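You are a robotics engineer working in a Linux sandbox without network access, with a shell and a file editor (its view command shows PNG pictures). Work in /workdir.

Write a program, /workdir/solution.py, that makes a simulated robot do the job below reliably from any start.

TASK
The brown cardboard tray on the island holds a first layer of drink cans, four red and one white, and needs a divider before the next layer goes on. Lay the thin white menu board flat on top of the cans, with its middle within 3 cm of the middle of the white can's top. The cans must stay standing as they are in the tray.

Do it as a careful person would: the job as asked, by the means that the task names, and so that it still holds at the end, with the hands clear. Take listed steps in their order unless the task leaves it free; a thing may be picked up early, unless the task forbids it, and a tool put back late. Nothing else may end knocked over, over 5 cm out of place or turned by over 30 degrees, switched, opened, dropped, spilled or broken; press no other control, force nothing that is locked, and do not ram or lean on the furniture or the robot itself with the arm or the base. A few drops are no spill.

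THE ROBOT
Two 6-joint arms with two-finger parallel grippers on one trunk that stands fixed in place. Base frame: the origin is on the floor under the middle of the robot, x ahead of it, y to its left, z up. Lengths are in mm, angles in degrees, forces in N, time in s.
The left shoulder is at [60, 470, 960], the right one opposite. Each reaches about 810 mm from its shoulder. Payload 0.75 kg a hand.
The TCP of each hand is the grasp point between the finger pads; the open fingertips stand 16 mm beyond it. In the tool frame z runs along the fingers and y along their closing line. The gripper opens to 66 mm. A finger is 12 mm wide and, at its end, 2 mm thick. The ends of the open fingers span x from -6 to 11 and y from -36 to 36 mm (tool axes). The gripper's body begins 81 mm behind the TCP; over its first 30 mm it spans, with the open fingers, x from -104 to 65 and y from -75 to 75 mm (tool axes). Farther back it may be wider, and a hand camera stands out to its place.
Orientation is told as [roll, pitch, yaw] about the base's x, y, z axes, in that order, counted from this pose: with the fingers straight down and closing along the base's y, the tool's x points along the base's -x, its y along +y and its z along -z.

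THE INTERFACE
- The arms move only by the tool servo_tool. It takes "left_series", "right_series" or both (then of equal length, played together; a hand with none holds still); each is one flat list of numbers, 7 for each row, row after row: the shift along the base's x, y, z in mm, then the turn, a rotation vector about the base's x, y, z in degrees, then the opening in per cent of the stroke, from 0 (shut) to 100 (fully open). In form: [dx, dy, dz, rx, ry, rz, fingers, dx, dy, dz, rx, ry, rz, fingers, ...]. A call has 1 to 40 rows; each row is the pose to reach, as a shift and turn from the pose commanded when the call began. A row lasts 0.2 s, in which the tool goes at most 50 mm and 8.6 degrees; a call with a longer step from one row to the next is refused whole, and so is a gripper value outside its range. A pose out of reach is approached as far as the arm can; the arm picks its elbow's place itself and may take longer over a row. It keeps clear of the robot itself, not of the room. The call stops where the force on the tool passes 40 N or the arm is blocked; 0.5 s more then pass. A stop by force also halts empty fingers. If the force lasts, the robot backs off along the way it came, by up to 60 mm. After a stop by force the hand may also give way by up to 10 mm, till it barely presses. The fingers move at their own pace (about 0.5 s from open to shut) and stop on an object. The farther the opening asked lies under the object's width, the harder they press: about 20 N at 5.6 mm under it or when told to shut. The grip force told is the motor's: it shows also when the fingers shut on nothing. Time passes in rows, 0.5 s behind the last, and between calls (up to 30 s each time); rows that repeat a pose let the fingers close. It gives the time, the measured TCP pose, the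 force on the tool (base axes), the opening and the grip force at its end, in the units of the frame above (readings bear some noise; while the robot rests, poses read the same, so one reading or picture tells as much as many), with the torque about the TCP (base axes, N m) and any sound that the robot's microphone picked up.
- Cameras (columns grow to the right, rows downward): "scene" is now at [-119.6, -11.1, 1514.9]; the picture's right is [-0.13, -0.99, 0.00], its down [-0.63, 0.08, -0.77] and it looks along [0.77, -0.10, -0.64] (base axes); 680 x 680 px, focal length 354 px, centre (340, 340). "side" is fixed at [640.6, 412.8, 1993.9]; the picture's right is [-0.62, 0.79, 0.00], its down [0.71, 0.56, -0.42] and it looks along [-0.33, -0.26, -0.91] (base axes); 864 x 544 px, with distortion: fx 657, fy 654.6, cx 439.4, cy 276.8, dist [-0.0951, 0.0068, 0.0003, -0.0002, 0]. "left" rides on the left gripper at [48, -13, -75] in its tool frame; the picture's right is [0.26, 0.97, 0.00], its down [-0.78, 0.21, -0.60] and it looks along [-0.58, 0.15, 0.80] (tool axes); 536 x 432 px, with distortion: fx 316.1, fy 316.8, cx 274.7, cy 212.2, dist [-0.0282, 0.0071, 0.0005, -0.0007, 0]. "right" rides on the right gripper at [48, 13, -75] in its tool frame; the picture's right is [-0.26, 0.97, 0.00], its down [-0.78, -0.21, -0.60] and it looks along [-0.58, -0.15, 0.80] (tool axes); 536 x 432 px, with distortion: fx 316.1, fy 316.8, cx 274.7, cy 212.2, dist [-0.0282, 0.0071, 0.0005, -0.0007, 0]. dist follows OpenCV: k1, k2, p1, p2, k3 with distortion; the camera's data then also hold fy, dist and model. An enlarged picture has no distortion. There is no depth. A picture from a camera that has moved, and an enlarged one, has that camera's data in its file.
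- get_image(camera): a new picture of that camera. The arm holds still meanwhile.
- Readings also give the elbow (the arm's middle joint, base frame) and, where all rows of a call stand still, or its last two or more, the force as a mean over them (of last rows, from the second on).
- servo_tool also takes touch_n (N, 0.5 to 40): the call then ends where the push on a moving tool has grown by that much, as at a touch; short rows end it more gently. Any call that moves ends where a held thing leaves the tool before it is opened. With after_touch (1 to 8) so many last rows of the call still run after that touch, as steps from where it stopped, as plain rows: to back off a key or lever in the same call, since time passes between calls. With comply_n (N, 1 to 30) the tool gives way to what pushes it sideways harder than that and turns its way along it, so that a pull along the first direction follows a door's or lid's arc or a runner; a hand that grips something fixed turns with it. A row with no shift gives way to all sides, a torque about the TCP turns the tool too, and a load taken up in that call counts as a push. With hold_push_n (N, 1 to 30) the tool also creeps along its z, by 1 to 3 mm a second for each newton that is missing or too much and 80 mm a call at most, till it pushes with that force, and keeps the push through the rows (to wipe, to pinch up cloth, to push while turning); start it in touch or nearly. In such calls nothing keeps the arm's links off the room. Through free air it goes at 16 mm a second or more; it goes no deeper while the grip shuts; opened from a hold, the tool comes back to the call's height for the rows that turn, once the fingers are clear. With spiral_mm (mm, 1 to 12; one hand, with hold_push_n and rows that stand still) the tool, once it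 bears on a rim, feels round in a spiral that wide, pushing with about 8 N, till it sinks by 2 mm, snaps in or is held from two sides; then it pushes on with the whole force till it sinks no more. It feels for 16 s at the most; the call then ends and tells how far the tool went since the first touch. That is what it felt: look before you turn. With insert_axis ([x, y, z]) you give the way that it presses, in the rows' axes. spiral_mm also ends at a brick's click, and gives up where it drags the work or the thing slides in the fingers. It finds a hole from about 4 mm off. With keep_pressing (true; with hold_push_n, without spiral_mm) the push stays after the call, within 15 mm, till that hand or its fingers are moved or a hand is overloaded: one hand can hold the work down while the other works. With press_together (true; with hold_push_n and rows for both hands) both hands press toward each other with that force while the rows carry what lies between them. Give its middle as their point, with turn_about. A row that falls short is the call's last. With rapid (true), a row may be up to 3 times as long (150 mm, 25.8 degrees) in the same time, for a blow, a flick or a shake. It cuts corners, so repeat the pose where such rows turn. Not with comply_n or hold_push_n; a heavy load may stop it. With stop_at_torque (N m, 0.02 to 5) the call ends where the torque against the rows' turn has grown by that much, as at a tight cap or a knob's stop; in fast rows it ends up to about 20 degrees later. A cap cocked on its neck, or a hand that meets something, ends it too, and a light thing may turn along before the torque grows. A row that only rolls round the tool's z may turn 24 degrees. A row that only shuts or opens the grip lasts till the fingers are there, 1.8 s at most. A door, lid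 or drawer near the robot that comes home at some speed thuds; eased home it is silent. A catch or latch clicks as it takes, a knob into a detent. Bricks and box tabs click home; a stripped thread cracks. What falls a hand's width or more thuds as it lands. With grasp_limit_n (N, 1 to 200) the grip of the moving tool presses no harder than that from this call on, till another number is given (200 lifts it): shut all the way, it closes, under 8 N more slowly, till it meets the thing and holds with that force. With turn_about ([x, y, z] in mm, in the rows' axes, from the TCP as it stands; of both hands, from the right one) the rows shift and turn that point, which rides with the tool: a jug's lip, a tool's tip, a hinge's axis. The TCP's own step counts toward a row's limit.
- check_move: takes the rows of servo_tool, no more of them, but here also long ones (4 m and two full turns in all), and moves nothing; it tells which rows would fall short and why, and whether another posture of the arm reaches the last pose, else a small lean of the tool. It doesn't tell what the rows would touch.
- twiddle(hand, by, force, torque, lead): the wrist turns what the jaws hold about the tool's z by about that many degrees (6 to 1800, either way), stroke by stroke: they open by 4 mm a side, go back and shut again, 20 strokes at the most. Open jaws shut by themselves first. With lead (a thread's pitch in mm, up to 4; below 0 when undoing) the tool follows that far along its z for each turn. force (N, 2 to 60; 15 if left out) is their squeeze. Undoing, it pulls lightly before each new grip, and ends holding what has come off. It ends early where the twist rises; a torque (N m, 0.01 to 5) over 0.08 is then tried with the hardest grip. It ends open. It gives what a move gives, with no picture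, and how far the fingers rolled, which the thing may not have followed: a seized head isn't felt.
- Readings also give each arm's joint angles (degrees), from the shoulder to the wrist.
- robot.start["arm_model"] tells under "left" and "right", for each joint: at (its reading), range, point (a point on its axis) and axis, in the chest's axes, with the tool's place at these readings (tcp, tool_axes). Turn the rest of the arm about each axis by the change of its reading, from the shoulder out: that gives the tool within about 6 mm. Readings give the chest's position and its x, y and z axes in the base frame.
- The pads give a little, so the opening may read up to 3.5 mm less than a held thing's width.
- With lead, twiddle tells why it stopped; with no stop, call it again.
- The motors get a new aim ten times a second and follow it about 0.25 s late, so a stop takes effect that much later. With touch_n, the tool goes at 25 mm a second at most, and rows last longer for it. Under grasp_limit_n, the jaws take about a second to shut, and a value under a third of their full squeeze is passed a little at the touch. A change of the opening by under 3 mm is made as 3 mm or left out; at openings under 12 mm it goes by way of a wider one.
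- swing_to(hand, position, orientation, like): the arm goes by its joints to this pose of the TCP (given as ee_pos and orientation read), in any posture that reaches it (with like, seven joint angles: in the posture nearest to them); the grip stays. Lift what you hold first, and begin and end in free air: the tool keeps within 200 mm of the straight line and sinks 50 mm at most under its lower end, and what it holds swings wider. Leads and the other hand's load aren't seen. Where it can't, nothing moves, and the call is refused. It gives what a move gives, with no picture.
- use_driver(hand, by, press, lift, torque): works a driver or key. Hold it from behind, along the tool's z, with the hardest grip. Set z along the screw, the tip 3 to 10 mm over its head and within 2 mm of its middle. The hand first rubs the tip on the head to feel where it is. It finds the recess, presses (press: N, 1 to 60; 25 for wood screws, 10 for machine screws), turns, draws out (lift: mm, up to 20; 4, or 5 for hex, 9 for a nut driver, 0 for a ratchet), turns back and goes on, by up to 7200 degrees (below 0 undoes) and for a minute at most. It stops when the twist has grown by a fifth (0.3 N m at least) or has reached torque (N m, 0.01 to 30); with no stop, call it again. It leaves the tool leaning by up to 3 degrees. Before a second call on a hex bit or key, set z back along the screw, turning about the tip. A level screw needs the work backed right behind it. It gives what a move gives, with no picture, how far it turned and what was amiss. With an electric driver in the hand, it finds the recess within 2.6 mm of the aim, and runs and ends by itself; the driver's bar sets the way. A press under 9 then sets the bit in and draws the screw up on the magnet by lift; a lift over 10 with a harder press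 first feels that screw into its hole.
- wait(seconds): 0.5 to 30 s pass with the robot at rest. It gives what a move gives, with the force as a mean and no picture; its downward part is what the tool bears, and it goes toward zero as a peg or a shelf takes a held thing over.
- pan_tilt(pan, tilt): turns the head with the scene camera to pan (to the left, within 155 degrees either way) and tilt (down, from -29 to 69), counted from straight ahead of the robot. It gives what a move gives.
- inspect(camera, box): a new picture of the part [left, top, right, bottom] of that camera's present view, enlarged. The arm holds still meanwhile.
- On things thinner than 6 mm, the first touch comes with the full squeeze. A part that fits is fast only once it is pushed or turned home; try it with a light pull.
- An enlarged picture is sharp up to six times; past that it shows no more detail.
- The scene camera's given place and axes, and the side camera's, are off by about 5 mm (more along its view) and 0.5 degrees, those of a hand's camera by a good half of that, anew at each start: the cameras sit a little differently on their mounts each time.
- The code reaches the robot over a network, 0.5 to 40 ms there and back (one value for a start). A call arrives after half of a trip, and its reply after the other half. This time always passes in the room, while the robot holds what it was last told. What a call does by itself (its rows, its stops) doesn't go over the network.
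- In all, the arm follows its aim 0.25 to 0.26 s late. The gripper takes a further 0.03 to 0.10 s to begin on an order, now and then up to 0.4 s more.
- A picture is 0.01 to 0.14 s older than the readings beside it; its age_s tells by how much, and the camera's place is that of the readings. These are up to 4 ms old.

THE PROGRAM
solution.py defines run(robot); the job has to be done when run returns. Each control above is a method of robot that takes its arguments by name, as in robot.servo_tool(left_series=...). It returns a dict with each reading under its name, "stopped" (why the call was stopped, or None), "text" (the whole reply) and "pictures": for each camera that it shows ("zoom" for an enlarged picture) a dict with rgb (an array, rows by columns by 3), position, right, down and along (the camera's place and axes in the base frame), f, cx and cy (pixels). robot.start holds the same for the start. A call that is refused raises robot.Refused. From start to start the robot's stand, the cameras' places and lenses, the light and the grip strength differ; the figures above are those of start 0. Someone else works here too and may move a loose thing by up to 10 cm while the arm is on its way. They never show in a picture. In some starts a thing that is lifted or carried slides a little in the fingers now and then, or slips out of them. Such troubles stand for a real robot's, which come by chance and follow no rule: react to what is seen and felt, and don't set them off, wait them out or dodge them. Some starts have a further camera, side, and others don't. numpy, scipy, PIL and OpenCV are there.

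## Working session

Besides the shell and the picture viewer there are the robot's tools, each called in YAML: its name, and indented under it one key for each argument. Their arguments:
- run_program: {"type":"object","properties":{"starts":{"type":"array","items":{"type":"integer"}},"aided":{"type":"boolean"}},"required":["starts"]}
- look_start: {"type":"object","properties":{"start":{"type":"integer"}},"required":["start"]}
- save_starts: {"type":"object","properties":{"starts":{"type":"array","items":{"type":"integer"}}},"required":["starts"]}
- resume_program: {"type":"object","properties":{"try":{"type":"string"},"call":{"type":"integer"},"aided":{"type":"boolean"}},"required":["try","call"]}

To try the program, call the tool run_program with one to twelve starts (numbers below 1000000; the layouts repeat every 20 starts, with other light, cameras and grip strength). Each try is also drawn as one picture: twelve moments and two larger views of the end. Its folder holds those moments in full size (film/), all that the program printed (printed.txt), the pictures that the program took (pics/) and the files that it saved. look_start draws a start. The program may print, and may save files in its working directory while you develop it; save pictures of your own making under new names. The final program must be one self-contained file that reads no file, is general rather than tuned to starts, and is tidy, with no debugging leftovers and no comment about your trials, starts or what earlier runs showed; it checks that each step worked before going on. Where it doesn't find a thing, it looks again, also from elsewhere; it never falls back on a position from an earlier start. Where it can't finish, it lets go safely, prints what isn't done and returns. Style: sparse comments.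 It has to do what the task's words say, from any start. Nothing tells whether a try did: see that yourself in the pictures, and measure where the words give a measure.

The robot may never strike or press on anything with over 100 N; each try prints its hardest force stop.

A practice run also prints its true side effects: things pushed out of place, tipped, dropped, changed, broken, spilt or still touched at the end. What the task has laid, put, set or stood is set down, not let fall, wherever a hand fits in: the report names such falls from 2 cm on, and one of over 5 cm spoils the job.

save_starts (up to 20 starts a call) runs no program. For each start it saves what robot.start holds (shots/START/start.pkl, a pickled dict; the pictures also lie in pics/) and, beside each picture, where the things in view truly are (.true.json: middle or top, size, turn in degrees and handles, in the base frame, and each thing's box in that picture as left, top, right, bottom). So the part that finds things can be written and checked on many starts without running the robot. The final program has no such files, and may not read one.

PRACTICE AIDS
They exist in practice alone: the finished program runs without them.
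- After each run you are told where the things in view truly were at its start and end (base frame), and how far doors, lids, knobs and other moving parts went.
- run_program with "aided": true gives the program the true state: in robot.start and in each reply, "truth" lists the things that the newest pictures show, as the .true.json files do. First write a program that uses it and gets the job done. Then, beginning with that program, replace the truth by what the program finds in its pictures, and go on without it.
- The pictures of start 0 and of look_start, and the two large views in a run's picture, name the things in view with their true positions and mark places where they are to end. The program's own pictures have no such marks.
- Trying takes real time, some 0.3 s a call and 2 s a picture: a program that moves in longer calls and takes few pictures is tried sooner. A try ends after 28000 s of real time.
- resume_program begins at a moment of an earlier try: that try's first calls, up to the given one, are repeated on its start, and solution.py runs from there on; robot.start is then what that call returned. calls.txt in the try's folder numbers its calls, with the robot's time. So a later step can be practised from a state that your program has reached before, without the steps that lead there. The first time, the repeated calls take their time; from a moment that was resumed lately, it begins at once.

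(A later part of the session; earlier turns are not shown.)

View /workdir/runs/021_start700100/film.png

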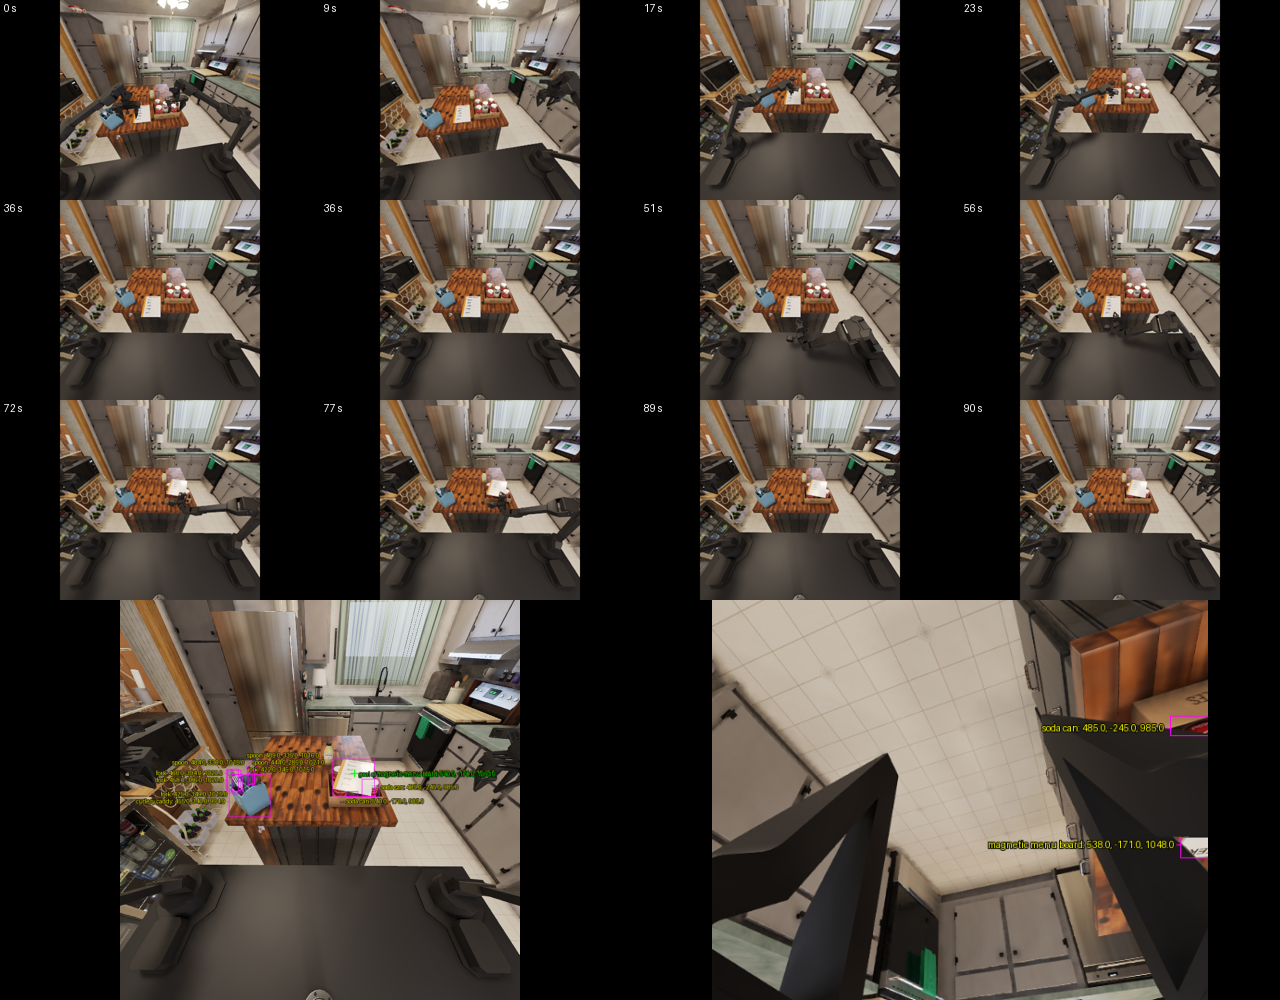

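run_program:
  starts: [564012,73433,208854,981275,35696,446117,120538,767959,659380,9801,240222,830643]

```text
start 564012: the program ran to its end; ended at 85 s after 61 calls; force stops 0; side effects: none; picture: runs/022_start564012/film.png
truly, at the start (base frame, mm): magnetic menu board middle [510.0, 180.0, 922.0], turned -90.0 degrees; soda can middle [490.0, -70.0, 985.0], turned -90.0 degrees; spoon middle [394.0, 385.0, 1021.0], turned -132.0 degrees; spoon middle [402.0, 395.0, 1020.0], turned -132.0 degrees; spoon middle [434.0, 430.0, 1015.0], turned -132.0 degrees; soda can middle [435.0, 5.0, 985.0], turned -90.0 degrees; spoon middle [439.0, 435.0, 1016.0], turned -132.0 degrees; fork middle [372.0, 445.0, 1015.0], turned 48.0 degrees; fork middle [375.0, 449.0, 1015.0], turned 48.0 degrees; cutlery caddy middle [405.0, 440.0, 994.0], turned -42.0 degrees; fork middle [408.0, 486.0, 1020.0], turned 48.0 degrees; fork middle [416.0, 494.0, 1020.0], turned 47.0 degrees; soda can middle [545.0, 5.0, 985.0], turned -90.0 degrees; soda can middle [435.0, -145.0, 985.0], turned -90.0 degrees; cardboard tray middle [490.0, -70.0, 955.0], turned -90.0 degrees; soda can middle [545.0, -145.0, 985.0], turned -90.0 degrees
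truly, at the end (base frame, mm): magnetic menu board middle [491.0, -71.0, 1048.0], turned -90.0 degrees; soda can middle [490.0, -70.0, 985.0], turned -90.0 degrees; fork middle [372.0, 445.0, 1015.0], turned 48.0 degrees; fork middle [375.0, 449.0, 1015.0], turned 48.0 degrees; spoon middle [394.0, 385.0, 1021.0], turned -132.0 degrees; spoon middle [402.0, 395.0, 1020.0], turned -132.0 degrees; fork middle [408.0, 486.0, 1020.0], turned 48.0 degrees; fork middle [416.0, 494.0, 1020.0], turned 47.0 degrees; spoon middle [434.0, 430.0, 1015.0], turned -132.0 degrees; spoon middle [439.0, 435.0, 1016.0], turned -132.0 degrees; cutlery caddy middle [405.0, 440.0, 994.0], turned -42.0 degrees
truly, parts that move: island top near drawer slides from 0 (shut) to 390 (open) mm: 0 at the start, 0 to 0 on the way, 0 at the end
The board lies flat on the cans, 2 mm from the white can's middle.

start 73433: the program ran to its end; ended at 89 s after 60 calls; force stops 0; side effects: none; picture: runs/022_start73433/film.png
truly, at the start (base frame, mm): magnetic menu board middle [460.0, 130.0, 922.0], turned -90.0 degrees; soda can middle [440.0, -120.0, 985.0], turned -90.0 degrees; soda can middle [385.0, -45.0, 985.0], turned -90.0 degrees; soda can middle [385.0, -195.0, 985.0], turned -90.0 degrees; spoon middle [344.0, 335.0, 1021.0], turned -132.0 degrees; spoon middle [352.0, 345.0, 1020.0], turned -132.0 degrees; cardboard tray middle [440.0, -120.0, 955.0], turned -90.0 degrees; soda can middle [495.0, -45.0, 985.0], turned -90.0 degrees; soda can middle [495.0, -195.0, 985.0], turned -90.0 degrees; spoon middle [384.0, 380.0, 1015.0], turned -132.0 degrees; spoon middle [389.0, 385.0, 1016.0], turned -132.0 degrees; fork middle [322.0, 395.0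, 1015.0], turned 48.0 degrees; fork middle [325.0, 399.0, 1015.0], turned 48.0 degrees; cutlery caddy middle [355.0, 390.0, 994.0], turned -42.0 degrees
truly, at the end (base frame, mm): magnetic menu board middle [436.0, -117.0, 1048.0], turned -85.0 degrees; soda can middle [440.0, -120.0, 985.0], turned -90.0 degrees; fork middle [358.0, 436.0, 1020.0], turned 48.0 degrees; fork middle [325.0, 399.0, 1015.0], turned 48.0 degrees; fork middle [322.0, 395.0, 1015.0], turned 48.0 degrees; spoon middle [352.0, 345.0, 1020.0], turned -132.0 degrees; spoon middle [344.0, 335.0, 1021.0], turned -132.0 degrees; spoon middle [389.0, 385.0, 1016.0], turned -132.0 degrees; spoon middle [384.0, 380.0, 1015.0], turned -132.0 degrees; cutlery caddy middle [355.0, 390.0, 994.0], turned -42.0 degrees; soda can middle [385.0, -195.0, 985.0], turned -90.0 degrees
The board lies flat on the cans, 4 mm from the white can's middle.

start 208854: the program ran to its end; ended at 90 s after 62 calls; force stops 0; side effects: none; picture: runs/022_start208854/film.png
truly, at the start (base frame, mm): magnetic menu board middle [460.0, 130.0, 922.0], turned -90.0 degrees; soda can middle [440.0, -120.0, 985.0], turned -90.0 degrees; soda can middle [385.0, -45.0, 985.0], turned -90.0 degrees; soda can middle [385.0, -195.0, 985.0], turned -90.0 degrees; spoon middle [344.0, 335.0, 1021.0], turned -132.0 degrees; spoon middle [353.0, 345.0, 1020.0], turned -132.0 degrees; cardboard tray middle [440.0, -120.0, 955.0], turned -90.0 degrees; soda can middle [495.0, -45.0, 985.0], turned -90.0 degrees; spoon middle [384.0, 380.0, 1015.0], turned -132.0 degrees; soda can middle [495.0, -195.0, 985.0], turned -90.0 degrees; spoon middle [389.0, 385.0, 1016.0], turned -132.0 degrees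; fork middle [322.0, 395.0, 1015.0], turned 48.0 degrees; fork middle [325.0, 399.0, 1015.0], turned 48.0 degrees; cutlery caddy middle [355.0, 390.0, 994.0], turned -42.0 degrees; fork middle [358.0, 436.0, 1020.0], turned 48.0 degrees
truly, at the end (base frame, mm): magnetic menu board middle [438.0, -117.0, 1048.0], turned -82.0 degrees; soda can middle [440.0, -120.0, 985.0], turned -90.0 degrees; fork middle [325.0, 399.0, 1015.0], turned 48.0 degrees; fork middle [358.0, 436.0, 1020.0], turned 48.0 degrees; fork middle [322.0, 395.0, 1015.0], turned 48.0 degrees; fork middle [366.0, 444.0, 1020.0], turned 47.0 degrees; spoon middle [353.0, 345.0, 1020.0], turned -132.0 degrees; spoon middle [344.0, 335.0, 1021.0], turned -132.0 degrees; spoon middle [389.0, 385.0, 1016.0], turned -132.0 degrees; spoon middle [384.0, 380.0, 1015.0], turned -132.0 degrees; cutlery caddy middle [355.0, 390.0, 994.0], turned -42.0 degrees; soda can middle [385.0, -195.0, 985.0], turned -90.0 degrees
The board lies flat on the cans, 3 mm from the white can's middle.

start 981275: the program ran to its end; ended at 89 s after 58 calls; force stops 0; side effects: none; picture: runs/022_start981275/film.png
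truly, at the start (base frame, mm): magnetic menu board middle [460.0, 130.0, 922.0], turned -90.0 degrees; soda can middle [440.0, -120.0, 985.0], turned -90.0 degrees; soda can middle [385.0, -45.0, 985.0], turned -90.0 degrees; soda can middle [385.0, -195.0, 985.0], turned -90.0 degrees; spoon middle [344.0, 335.0, 1021.0], turned -132.0 degrees; spoon middle [352.0, 345.0, 1020.0], turned -132.0 degrees; cardboard tray middle [440.0, -120.0, 955.0], turned -90.0 degrees; soda can middle [495.0, -45.0, 985.0], turned -90.0 degrees; soda can middle [495.0, -195.0, 985.0], turned -90.0 degrees; spoon middle [384.0, 380.0, 1015.0], turned -132.0 degrees; spoon middle [389.0, 385.0, 1016.0], turned -132.0 degrees; fork middle [322.0, 395.0, 1015.0], turned 48.0 degrees; cutlery caddy middle [355.0, 390.0, 994.0], turned -42.0 degrees
truly, at the end (base frame, mm): magnetic menu board middle [439.0, -120.0, 1048.0], turned -83.0 degrees; soda can middle [440.0, -120.0, 985.0], turned -90.0 degrees; fork middle [358.0, 436.0, 1020.0], turned 48.0 degrees; fork middle [322.0, 395.0, 1015.0], turned 48.0 degrees; spoon middle [352.0, 345.0, 1020.0], turned -132.0 degrees; spoon middle [344.0, 335.0, 1021.0], turned -132.0 degrees; spoon middle [389.0, 385.0, 1016.0], turned -132.0 degrees; spoon middle [384.0, 380.0, 1015.0], turned -132.0 degrees; cutlery caddy middle [355.0, 390.0, 994.0], turned -42.0 degrees; soda can middle [385.0, -195.0, 985.0], turned -90.0 degrees
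The board lies flat on the cans, 2 mm from the white can's middle.

start 35696: the program ran to its end; ended at 89 s after 58 calls; force stops 0; side effects: none; picture: runs/022_start35696/film.png
truly, at the start (base frame, mm): magnetic menu board middle [460.0, 130.0, 922.0], turned -90.0 degrees; soda can middle [440.0, -120.0, 985.0], turned -90.0 degrees; soda can middle [385.0, -45.0, 985.0], turned -90.0 degrees; soda can middle [385.0, -195.0, 985.0], turned -90.0 degrees; spoon middle [344.0, 335.0, 1021.0], turned -132.0 degrees; spoon middle [352.0, 345.0, 1020.0], turned -132.0 degrees; cardboard tray middle [440.0, -120.0, 955.0], turned -90.0 degrees; soda can middle [495.0, -45.0, 985.0], turned -90.0 degrees; soda can middle [495.0, -195.0, 985.0], turned -90.0 degrees; spoon middle [384.0, 380.0, 1015.0], turned -132.0 degrees; spoon middle [389.0, 385.0, 1016.0], turned -132.0 degrees; fork middle [322.0, 395.0, 1015.0], turned 48.0 degrees; cutlery caddy middle [355.0, 390.0, 994.0], turned -42.0 degrees; fork middle [358.0, 436.0, 1020.0], turned 48.0 degrees
truly, at the end (base frame, mm): magnetic menu board middle [438.0, -116.0, 1048.0], turned -85.0 degrees; soda can middle [440.0, -120.0, 985.0], turned -90.0 degrees; fork middle [358.0, 436.0, 1020.0], turned 48.0 degrees; fork middle [322.0, 395.0, 1015.0], turned 48.0 degrees; fork middle [366.0, 444.0, 1020.0], turned 47.0 degrees; spoon middle [352.0, 345.0, 1020.0], turned -132.0 degrees; spoon middle [344.0, 335.0, 1021.0], turned -132.0 degrees; spoon middle [389.0, 385.0, 1016.0], turned -132.0 degrees; spoon middle [384.0, 380.0, 1015.0], turned -132.0 degrees; cutlery caddy middle [355.0, 390.0, 994.0], turned -42.0 degrees; soda can middle [385.0, -195.0, 985.0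], turned -90.0 degrees
The board lies flat on the cans, 4 mm from the white can's middle.

start 446117: the program ran to its end; ended at 88 s after 57 calls; force stops 0; side effects: none; picture: runs/022_start446117/film.png
truly, at the start (base frame, mm): magnetic menu board middle [460.0, 130.0, 922.0], turned -90.0 degrees; soda can middle [440.0, -120.0, 985.0], turned -90.0 degrees; soda can middle [385.0, -195.0, 985.0], turned -90.0 degrees; soda can middle [385.0, -45.0, 985.0], turned -90.0 degrees; spoon middle [344.0, 335.0, 1021.0], turned -132.0 degrees; cardboard tray middle [440.0, -120.0, 955.0], turned -90.0 degrees; soda can middle [495.0, -195.0, 985.0], turned -90.0 degrees; soda can middle [495.0, -45.0, 985.0], turned -90.0 degrees; spoon middle [384.0, 380.0, 1015.0], turned -132.0 degrees; spoon middle [389.0, 385.0, 1016.0], turned -132.0 degrees; fork middle [322.0, 395.0, 1015.0], turned 48.0 degrees; cutlery caddy middle [355.0, 390.0, 994.0], turned -42.0 degrees
truly, at the end (base frame, mm): magnetic menu board middle [439.0, -121.0, 1048.0], turned -87.0 degrees; soda can middle [440.0, -120.0, 985.0], turned -90.0 degrees; fork middle [358.0, 436.0, 1020.0], turned 48.0 degrees; fork middle [322.0, 395.0, 1015.0], turned 48.0 degrees; spoon middle [344.0, 335.0, 1021.0], turned -132.0 degrees; spoon middle [389.0, 385.0, 1016.0], turned -132.0 degrees; spoon middle [384.0, 380.0, 1015.0], turned -132.0 degrees; cutlery caddy middle [355.0, 390.0, 994.0], turned -42.0 degrees; soda can middle [385.0, -195.0, 985.0], turned -90.0 degrees
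The board lies flat on the cans, 1 mm from the white can's middle.

start 120538: the program ran to its end; ended at 92 s after 61 calls; force stops 0; side effects: none; picture: runs/022_start120538/film.png
truly, at the start (base frame, mm): magnetic menu board middle [460.0, 130.0, 922.0], turned -90.0 degrees; soda can middle [440.0, -120.0, 985.0], turned -90.0 degrees; soda can middle [385.0, -45.0, 985.0], turned -90.0 degrees; soda can middle [385.0, -195.0, 985.0], turned -90.0 degrees; cardboard tray middle [440.0, -120.0, 955.0], turned -90.0 degrees; spoon middle [344.0, 335.0, 1021.0], turned -132.0 degrees; soda can middle [495.0, -45.0, 985.0], turned -90.0 degrees; spoon middle [352.0, 345.0, 1020.0], turned -132.0 degrees; soda can middle [495.0, -195.0, 985.0], turned -90.0 degrees; fork middle [322.0, 395.0, 1015.0], turned 48.0 degrees; cutlery caddy middle [355.0, 390.0, 994.0], turned -42.0 degrees; fork middle [358.0, 436.0, 1020.0], turned 48.0 degrees
truly, at the end (base frame, mm): magnetic menu board middle [438.0, -119.0, 1048.0], turned -79.0 degrees; soda can middle [440.0, -120.0, 985.0], turned -90.0 degrees; fork middle [358.0, 436.0, 1020.0], turned 48.0 degrees; fork middle [325.0, 399.0, 1015.0], turned 48.0 degrees; fork middle [366.0, 444.0, 1020.0], turned 47.0 degrees; fork middle [322.0, 395.0, 1015.0], turned 48.0 degrees; spoon middle [352.0, 345.0, 1020.0], turned -132.0 degrees; spoon middle [344.0, 335.0, 1021.0], turned -132.0 degrees; spoon middle [389.0, 385.0, 1016.0], turned -132.0 degrees; spoon middle [384.0, 380.0, 1015.0], turned -132.0 degrees; cutlery caddy middle [355.0, 390.0, 994.0], turned -42.0 degrees; soda can middle [385.0, -195.0, 985.0], turned -90.0 degrees
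The board lies flat on the cans, 2 mm from the white can's middle.

start 767959: the program ran to its end; ended at 92 s after 64 calls; force stops 0; side effects: none; picture: runs/022_start767959/film.png
truly, at the start (base frame, mm): magnetic menu board middle [460.0, 130.0, 922.0], turned -90.0 degrees; soda can middle [440.0, -120.0, 985.0], turned -90.0 degrees; soda can middle [385.0, -195.0, 985.0], turned -90.0 degrees; soda can middle [385.0, -45.0, 985.0], turned -90.0 degrees; spoon middle [344.0, 335.0, 1021.0], turned -132.0 degrees; spoon middle [353.0, 345.0, 1020.0], turned -132.0 degrees; cardboard tray middle [440.0, -120.0, 955.0], turned -90.0 degrees; spoon middle [384.0, 380.0, 1015.0], turned -132.0 degrees; spoon middle [389.0, 385.0, 1016.0], turned -132.0 degrees; fork middle [322.0, 395.0, 1015.0], turned 48.0 degrees; soda can middle [495.0, -195.0, 985.0], turned -90.0 degrees; fork middle [325.0, 399.0, 1015.0], turned 48.0 degrees; soda can middle [495.0, -45.0, 985.0], turned -90.0 degrees; cutlery caddy middle [355.0, 390.0, 994.0], turned -42.0 degrees; fork middle [358.0, 436.0, 1020.0], turned 48.0 degrees; fork middle [366.0, 444.0, 1020.0], turned 47.0 degrees
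truly, at the end (base frame, mm): magnetic menu board middle [442.0, -118.0, 1048.0], turned -82.0 degrees; soda can middle [440.0, -120.0, 985.0], turned -90.0 degrees; fork middle [358.0, 436.0, 1020.0], turned 48.0 degrees; fork middle [325.0, 399.0, 1015.0], turned 48.0 degrees; fork middle [322.0, 395.0, 1015.0], turned 48.0 degrees; fork middle [366.0, 444.0, 1020.0], turned 47.0 degrees; spoon middle [353.0, 345.0, 1020.0], turned -132.0 degrees; spoon middle [344.0, 335.0, 1021.0], turned -132.0 degrees; spoon middle [389.0, 385.0, 1016.0], turned -132.0 degrees; spoon middle [384.0, 380.0, 1015.0], turned -132.0 degrees; cutlery caddy middle [355.0, 390.0, 994.0], turned -42.0 degrees; soda can middle [385.0, -195.0, 985.0], turned -90.0 degrees; soda can middle [495.0, -195.0, 985.0], turned -90.0 degrees
The board lies flat on the cans, 2 mm from the white can's middle.

start 659380: the program ran to its end; ended at 87 s after 60 calls; force stops 0; side effects: none; picture: runs/022_start659380/film.png
truly, at the start (base frame, mm): magnetic menu board middle [560.0, 80.0, 922.0], turned -90.0 degrees; soda can middle [540.0, -170.0, 985.0], turned -90.0 degrees; fork middle [425.0, 348.0, 1015.0], turned 48.0 degrees; fork middle [422.0, 345.0, 1015.0], turned 48.0 degrees; fork middle [458.0, 386.0, 1020.0], turned 48.0 degrees; fork middle [466.0, 394.0, 1020.0], turned 47.0 degrees; spoon middle [453.0, 294.0, 1020.0], turned -132.0 degrees; spoon middle [444.0, 285.0, 1021.0], turned -132.0 degrees; spoon middle [489.0, 335.0, 1016.0], turned -132.0 degrees; spoon middle [484.0, 330.0, 1015.0], turned -132.0 degrees; cutlery caddy middle [455.0, 340.0, 994.0], turned -42.0 degrees; soda can middle [485.0, -95.0, 985.0], turned -90.0 degrees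; soda can middle [485.0, -245.0, 985.0], turned -90.0 degrees; cardboard tray middle [540.0, -170.0, 955.0], turned -90.0 degrees; soda can middle [595.0, -95.0, 985.0], turned -90.0 degrees; soda can middle [595.0, -245.0, 985.0], turned -90.0 degrees
truly, at the end (base frame, mm): magnetic menu board middle [538.0, -166.0, 1048.0], turned -94.0 degrees; soda can middle [540.0, -170.0, 985.0], turned -90.0 degrees; fork middle [422.0, 345.0, 1015.0], turned 48.0 degrees; fork middle [425.0, 348.0, 1015.0], turned 48.0 degrees; fork middle [458.0, 386.0, 1020.0], turned 48.0 degrees; fork middle [466.0, 394.0, 1020.0], turned 47.0 degrees; spoon middle [444.0, 285.0, 1021.0], turned -132.0 degrees; spoon middle [453.0, 294.0, 1020.0], turned -132.0 degrees; spoon middle [484.0, 330.0, 1015.0], turned -132.0 degrees; spoon middle [489.0, 335.0, 1016.0], turned -132.0 degrees; cutlery caddy middle [455.0, 340.0, 994.0], turned -42.0 degrees; soda can middle [485.0, -245.0, 985.0], turned -90.0 degrees
The board lies flat on the cans, 7 mm from the white can's middle.

start 9801: the program ran to its end; ended at 85 s after 63 calls; force stops 0; side effects: none; picture: runs/022_start9801/film.png
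truly, at the start (base frame, mm): magnetic menu board middle [560.0, 180.0, 922.0], turned -90.0 degrees; soda can middle [540.0, -70.0, 985.0], turned -90.0 degrees; fork middle [458.0, 486.0, 1020.0], turned 48.0 degrees; fork middle [466.0, 494.0, 1020.0], turned 47.0 degrees; fork middle [425.0, 449.0, 1015.0], turned 48.0 degrees; fork middle [422.0, 445.0, 1015.0], turned 48.0 degrees; cutlery caddy middle [455.0, 440.0, 994.0], turned -42.0 degrees; spoon middle [489.0, 435.0, 1016.0], turned -132.0 degrees; spoon middle [484.0, 430.0, 1015.0], turned -132.0 degrees; spoon middle [452.0, 395.0, 1020.0], turned -132.0 degrees; spoon middle [444.0, 385.0, 1021.0], turned -132.0 degrees; soda can middle [485.0, -145.0, 985.0], turned -90.0 degrees
truly, at the end (base frame, mm): magnetic menu board middle [539.0, -70.0, 1048.0], turned -89.0 degrees; soda can middle [540.0, -70.0, 985.0], turned -90.0 degrees; fork middle [422.0, 445.0, 1015.0], turned 48.0 degrees; fork middle [425.0, 449.0, 1015.0], turned 48.0 degrees; spoon middle [444.0, 385.0, 1021.0], turned -132.0 degrees; spoon middle [452.0, 395.0, 1020.0], turned -132.0 degrees; fork middle [458.0, 486.0, 1020.0], turned 48.0 degrees; fork middle [466.0, 494.0, 1020.0], turned 47.0 degrees; spoon middle [484.0, 430.0, 1015.0], turned -132.0 degrees; spoon middle [489.0, 435.0, 1016.0], turned -132.0 degrees; cutlery caddy middle [455.0, 440.0, 994.0], turned -42.0 degrees
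truly, parts that move: island top near drawer slides from 0 (shut) to 390 (open) mm: 0 at the start, 0 to 0 on the way, 0 at the end
The board lies flat on the cans, 2 mm from the white can's middle.

start 240222: the program ran to its end; ended at 87 s after 60 calls; force stops 0; side effects: none; picture: runs/022_start240222/film.png
truly, at the start (base frame, mm): magnetic menu board middle [510.0, 180.0, 922.0], turned -90.0 degrees; soda can middle [490.0, -70.0, 985.0], turned -90.0 degrees; soda can middle [435.0, -145.0, 985.0], turned -90.0 degrees; soda can middle [435.0, 5.0, 985.0], turned -90.0 degrees; fork middle [416.0, 494.0, 1020.0], turned 47.0 degrees; fork middle [408.0, 486.0, 1020.0], turned 48.0 degrees; fork middle [375.0, 449.0, 1015.0], turned 48.0 degrees; fork middle [372.0, 445.0, 1015.0], turned 48.0 degrees; cardboard tray middle [490.0, -70.0, 955.0], turned -90.0 degrees; soda can middle [545.0, -145.0, 985.0], turned -90.0 degrees; soda can middle [545.0, 5.0, 985.0], turned -90.0 degrees; spoon middle [439.0, 435.0, 1016.0], turned -132.0 degrees; spoon middle [434.0, 430.0, 1015.0], turned -132.0 degrees; cutlery caddy middle [405.0, 440.0, 994.0], turned -42.0 degrees; spoon middle [402.0, 395.0, 1020.0], turned -132.0 degrees; spoon middle [394.0, 385.0, 1021.0], turned -132.0 degrees
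truly, at the end (base frame, mm): magnetic menu board middle [489.0, -69.0, 1048.0], turned -94.0 degrees; soda can middle [490.0, -70.0, 985.0], turned -90.0 degrees; fork middle [372.0, 445.0, 1015.0], turned 48.0 degrees; fork middle [375.0, 449.0, 1015.0], turned 48.0 degrees; spoon middle [394.0, 385.0, 1021.0], turned -132.0 degrees; spoon middle [402.0, 395.0, 1020.0], turned -132.0 degrees; fork middle [408.0, 486.0, 1020.0], turned 48.0 degrees; fork middle [416.0, 494.0, 1020.0], turned 47.0 degrees; spoon middle [434.0, 430.0, 1015.0], turned -132.0 degrees; spoon middle [439.0, 435.0, 1016.0], turned -132.0 degrees; cutlery caddy middle [405.0, 440.0, 994.0], turned -42.0 degrees
The board lies flat on the cans, 3 mm from the white can's middle.

start 830643: the program ran to its end; ended at 92 s after 64 calls; force stops 0; side effects: none; picture: runs/022_start830643/film.png
truly, at the start (base frame, mm): magnetic menu board middle [460.0, 130.0, 922.0], turned -90.0 degrees; soda can middle [440.0, -120.0, 985.0], turned -90.0 degrees; soda can middle [385.0, -195.0, 985.0], turned -90.0 degrees; soda can middle [385.0, -45.0, 985.0], turned -90.0 degrees; spoon middle [344.0, 335.0, 1021.0], turned -132.0 degrees; spoon middle [352.0, 345.0, 1020.0], turned -132.0 degrees; cardboard tray middle [440.0, -120.0, 955.0], turned -90.0 degrees; spoon middle [384.0, 380.0, 1015.0], turned -132.0 degrees; spoon middle [389.0, 385.0, 1016.0], turned -132.0 degrees; fork middle [322.0, 395.0, 1015.0], turned 48.0 degrees; soda can middle [495.0, -195.0, 985.0], turned -90.0 degrees; fork middle [325.0, 399.0, 1015.0], turned 48.0 degrees; soda can middle [495.0, -45.0, 985.0], turned -90.0 degrees; cutlery caddy middle [355.0, 390.0, 994.0],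 turned -42.0 degrees; fork middle [358.0, 436.0, 1020.0], turned 48.0 degrees; fork middle [366.0, 444.0, 1020.0], turned 47.0 degrees
truly, at the end (base frame, mm): magnetic menu board middle [439.0, -117.0, 1048.0], turned -85.0 degrees; soda can middle [440.0, -120.0, 985.0], turned -90.0 degrees; fork middle [358.0, 436.0, 1020.0], turned 48.0 degrees; fork middle [325.0, 399.0, 1015.0], turned 48.0 degrees; fork middle [322.0, 395.0, 1015.0], turned 48.0 degrees; fork middle [366.0, 444.0, 1020.0], turned 47.0 degrees; spoon middle [352.0, 345.0, 1020.0], turned -132.0 degrees; spoon middle [344.0, 335.0, 1021.0], turned -132.0 degrees; spoon middle [389.0, 385.0, 1016.0], turned -132.0 degrees; spoon middle [384.0, 380.0, 1015.0], turned -132.0 degrees; cutlery caddy middle [355.0, 390.0, 994.0], turned -42.0 degrees; soda can middle [385.0, -195.0, 985.0], turned -90.0 degrees
The board lies flat on the cans, 3 mm from the white can's middle.
```

```bash
cd /workdir && for d in runs/021_* runs/022_*; do cmp -s solution.py $d/solution.py || echo "differs $d"; done; cat runs/02[12]_*/printed.txt | grep -vc "lies flat"; grep -n "#" solution.py; python3 - <<'EOF'
import glob,cv2,numpy as np
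ims=[cv2.imread(sorted(glob.glob('/workdir/runs/'+d+'/pics/*_zoom.png'))[-1]) for d in ['021_start700100','021_start871089','021_start392110','022_start73433','022_start659380','022_start120538']]
ims=[cv2.resize(i[60:560],(544,400),interpolation=cv2.INTER_AREA) for i in ims]
cv2.imwrite('/workdir/pics/ends.png',np.vstack([np.hstack(ims[:3]),np.hstack(ims[3:])]))
EOF
```

```text
0
10:BOARD = np.array([135.0, 85.0, 2.0])  # half sizes; the yellow stripe runs along its +y side
160:    # how readily a fit shifts (mm) and turns (degrees)
330:        # cardboard beside the plain side can pass for the stripe
510:    # joint angles, alike for both arms
```

View /workdir/pics/ends.png

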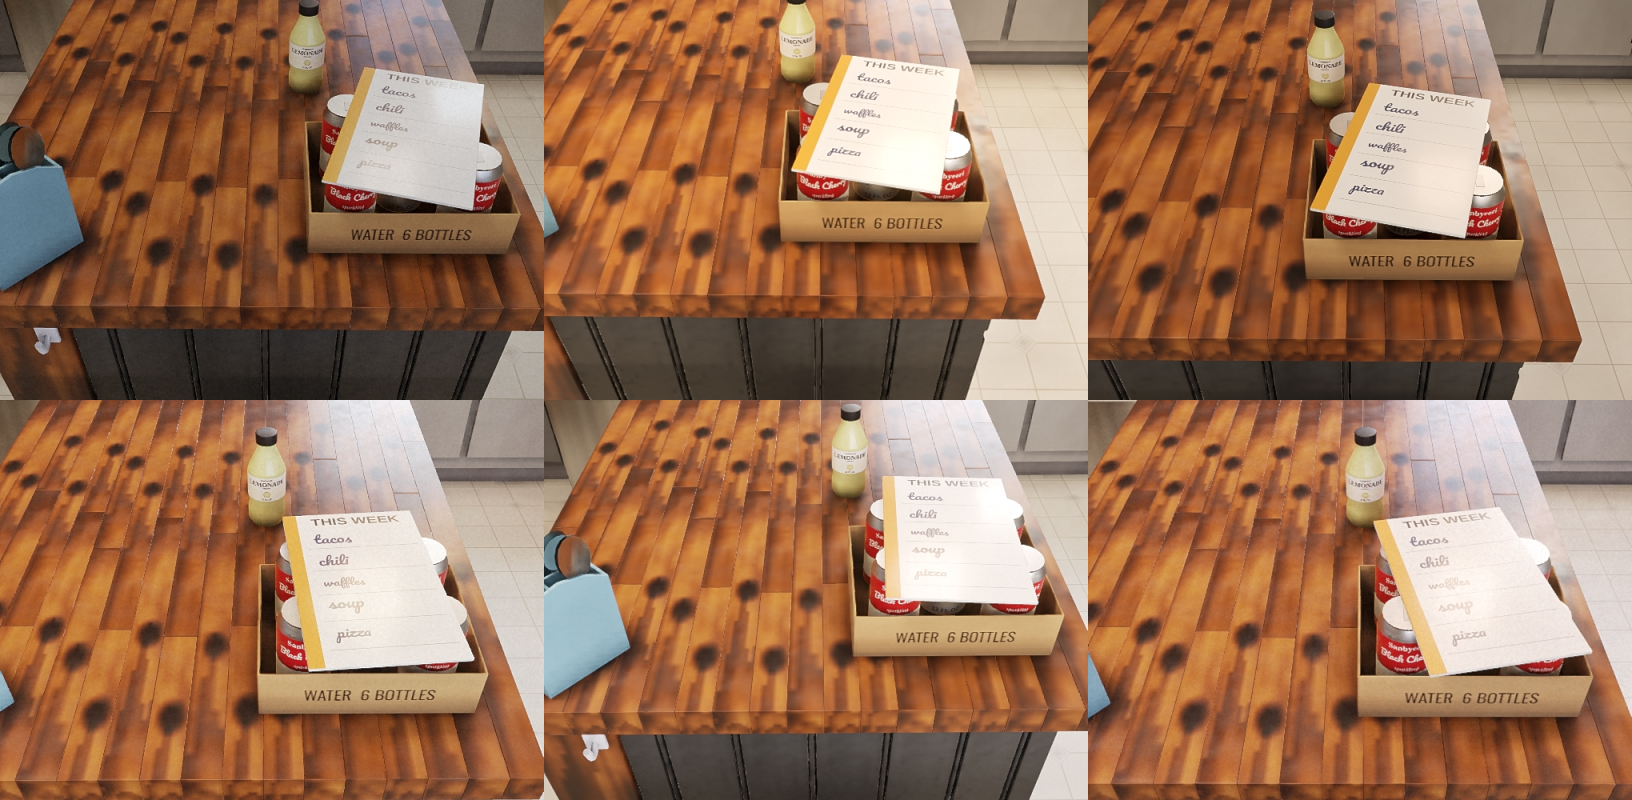

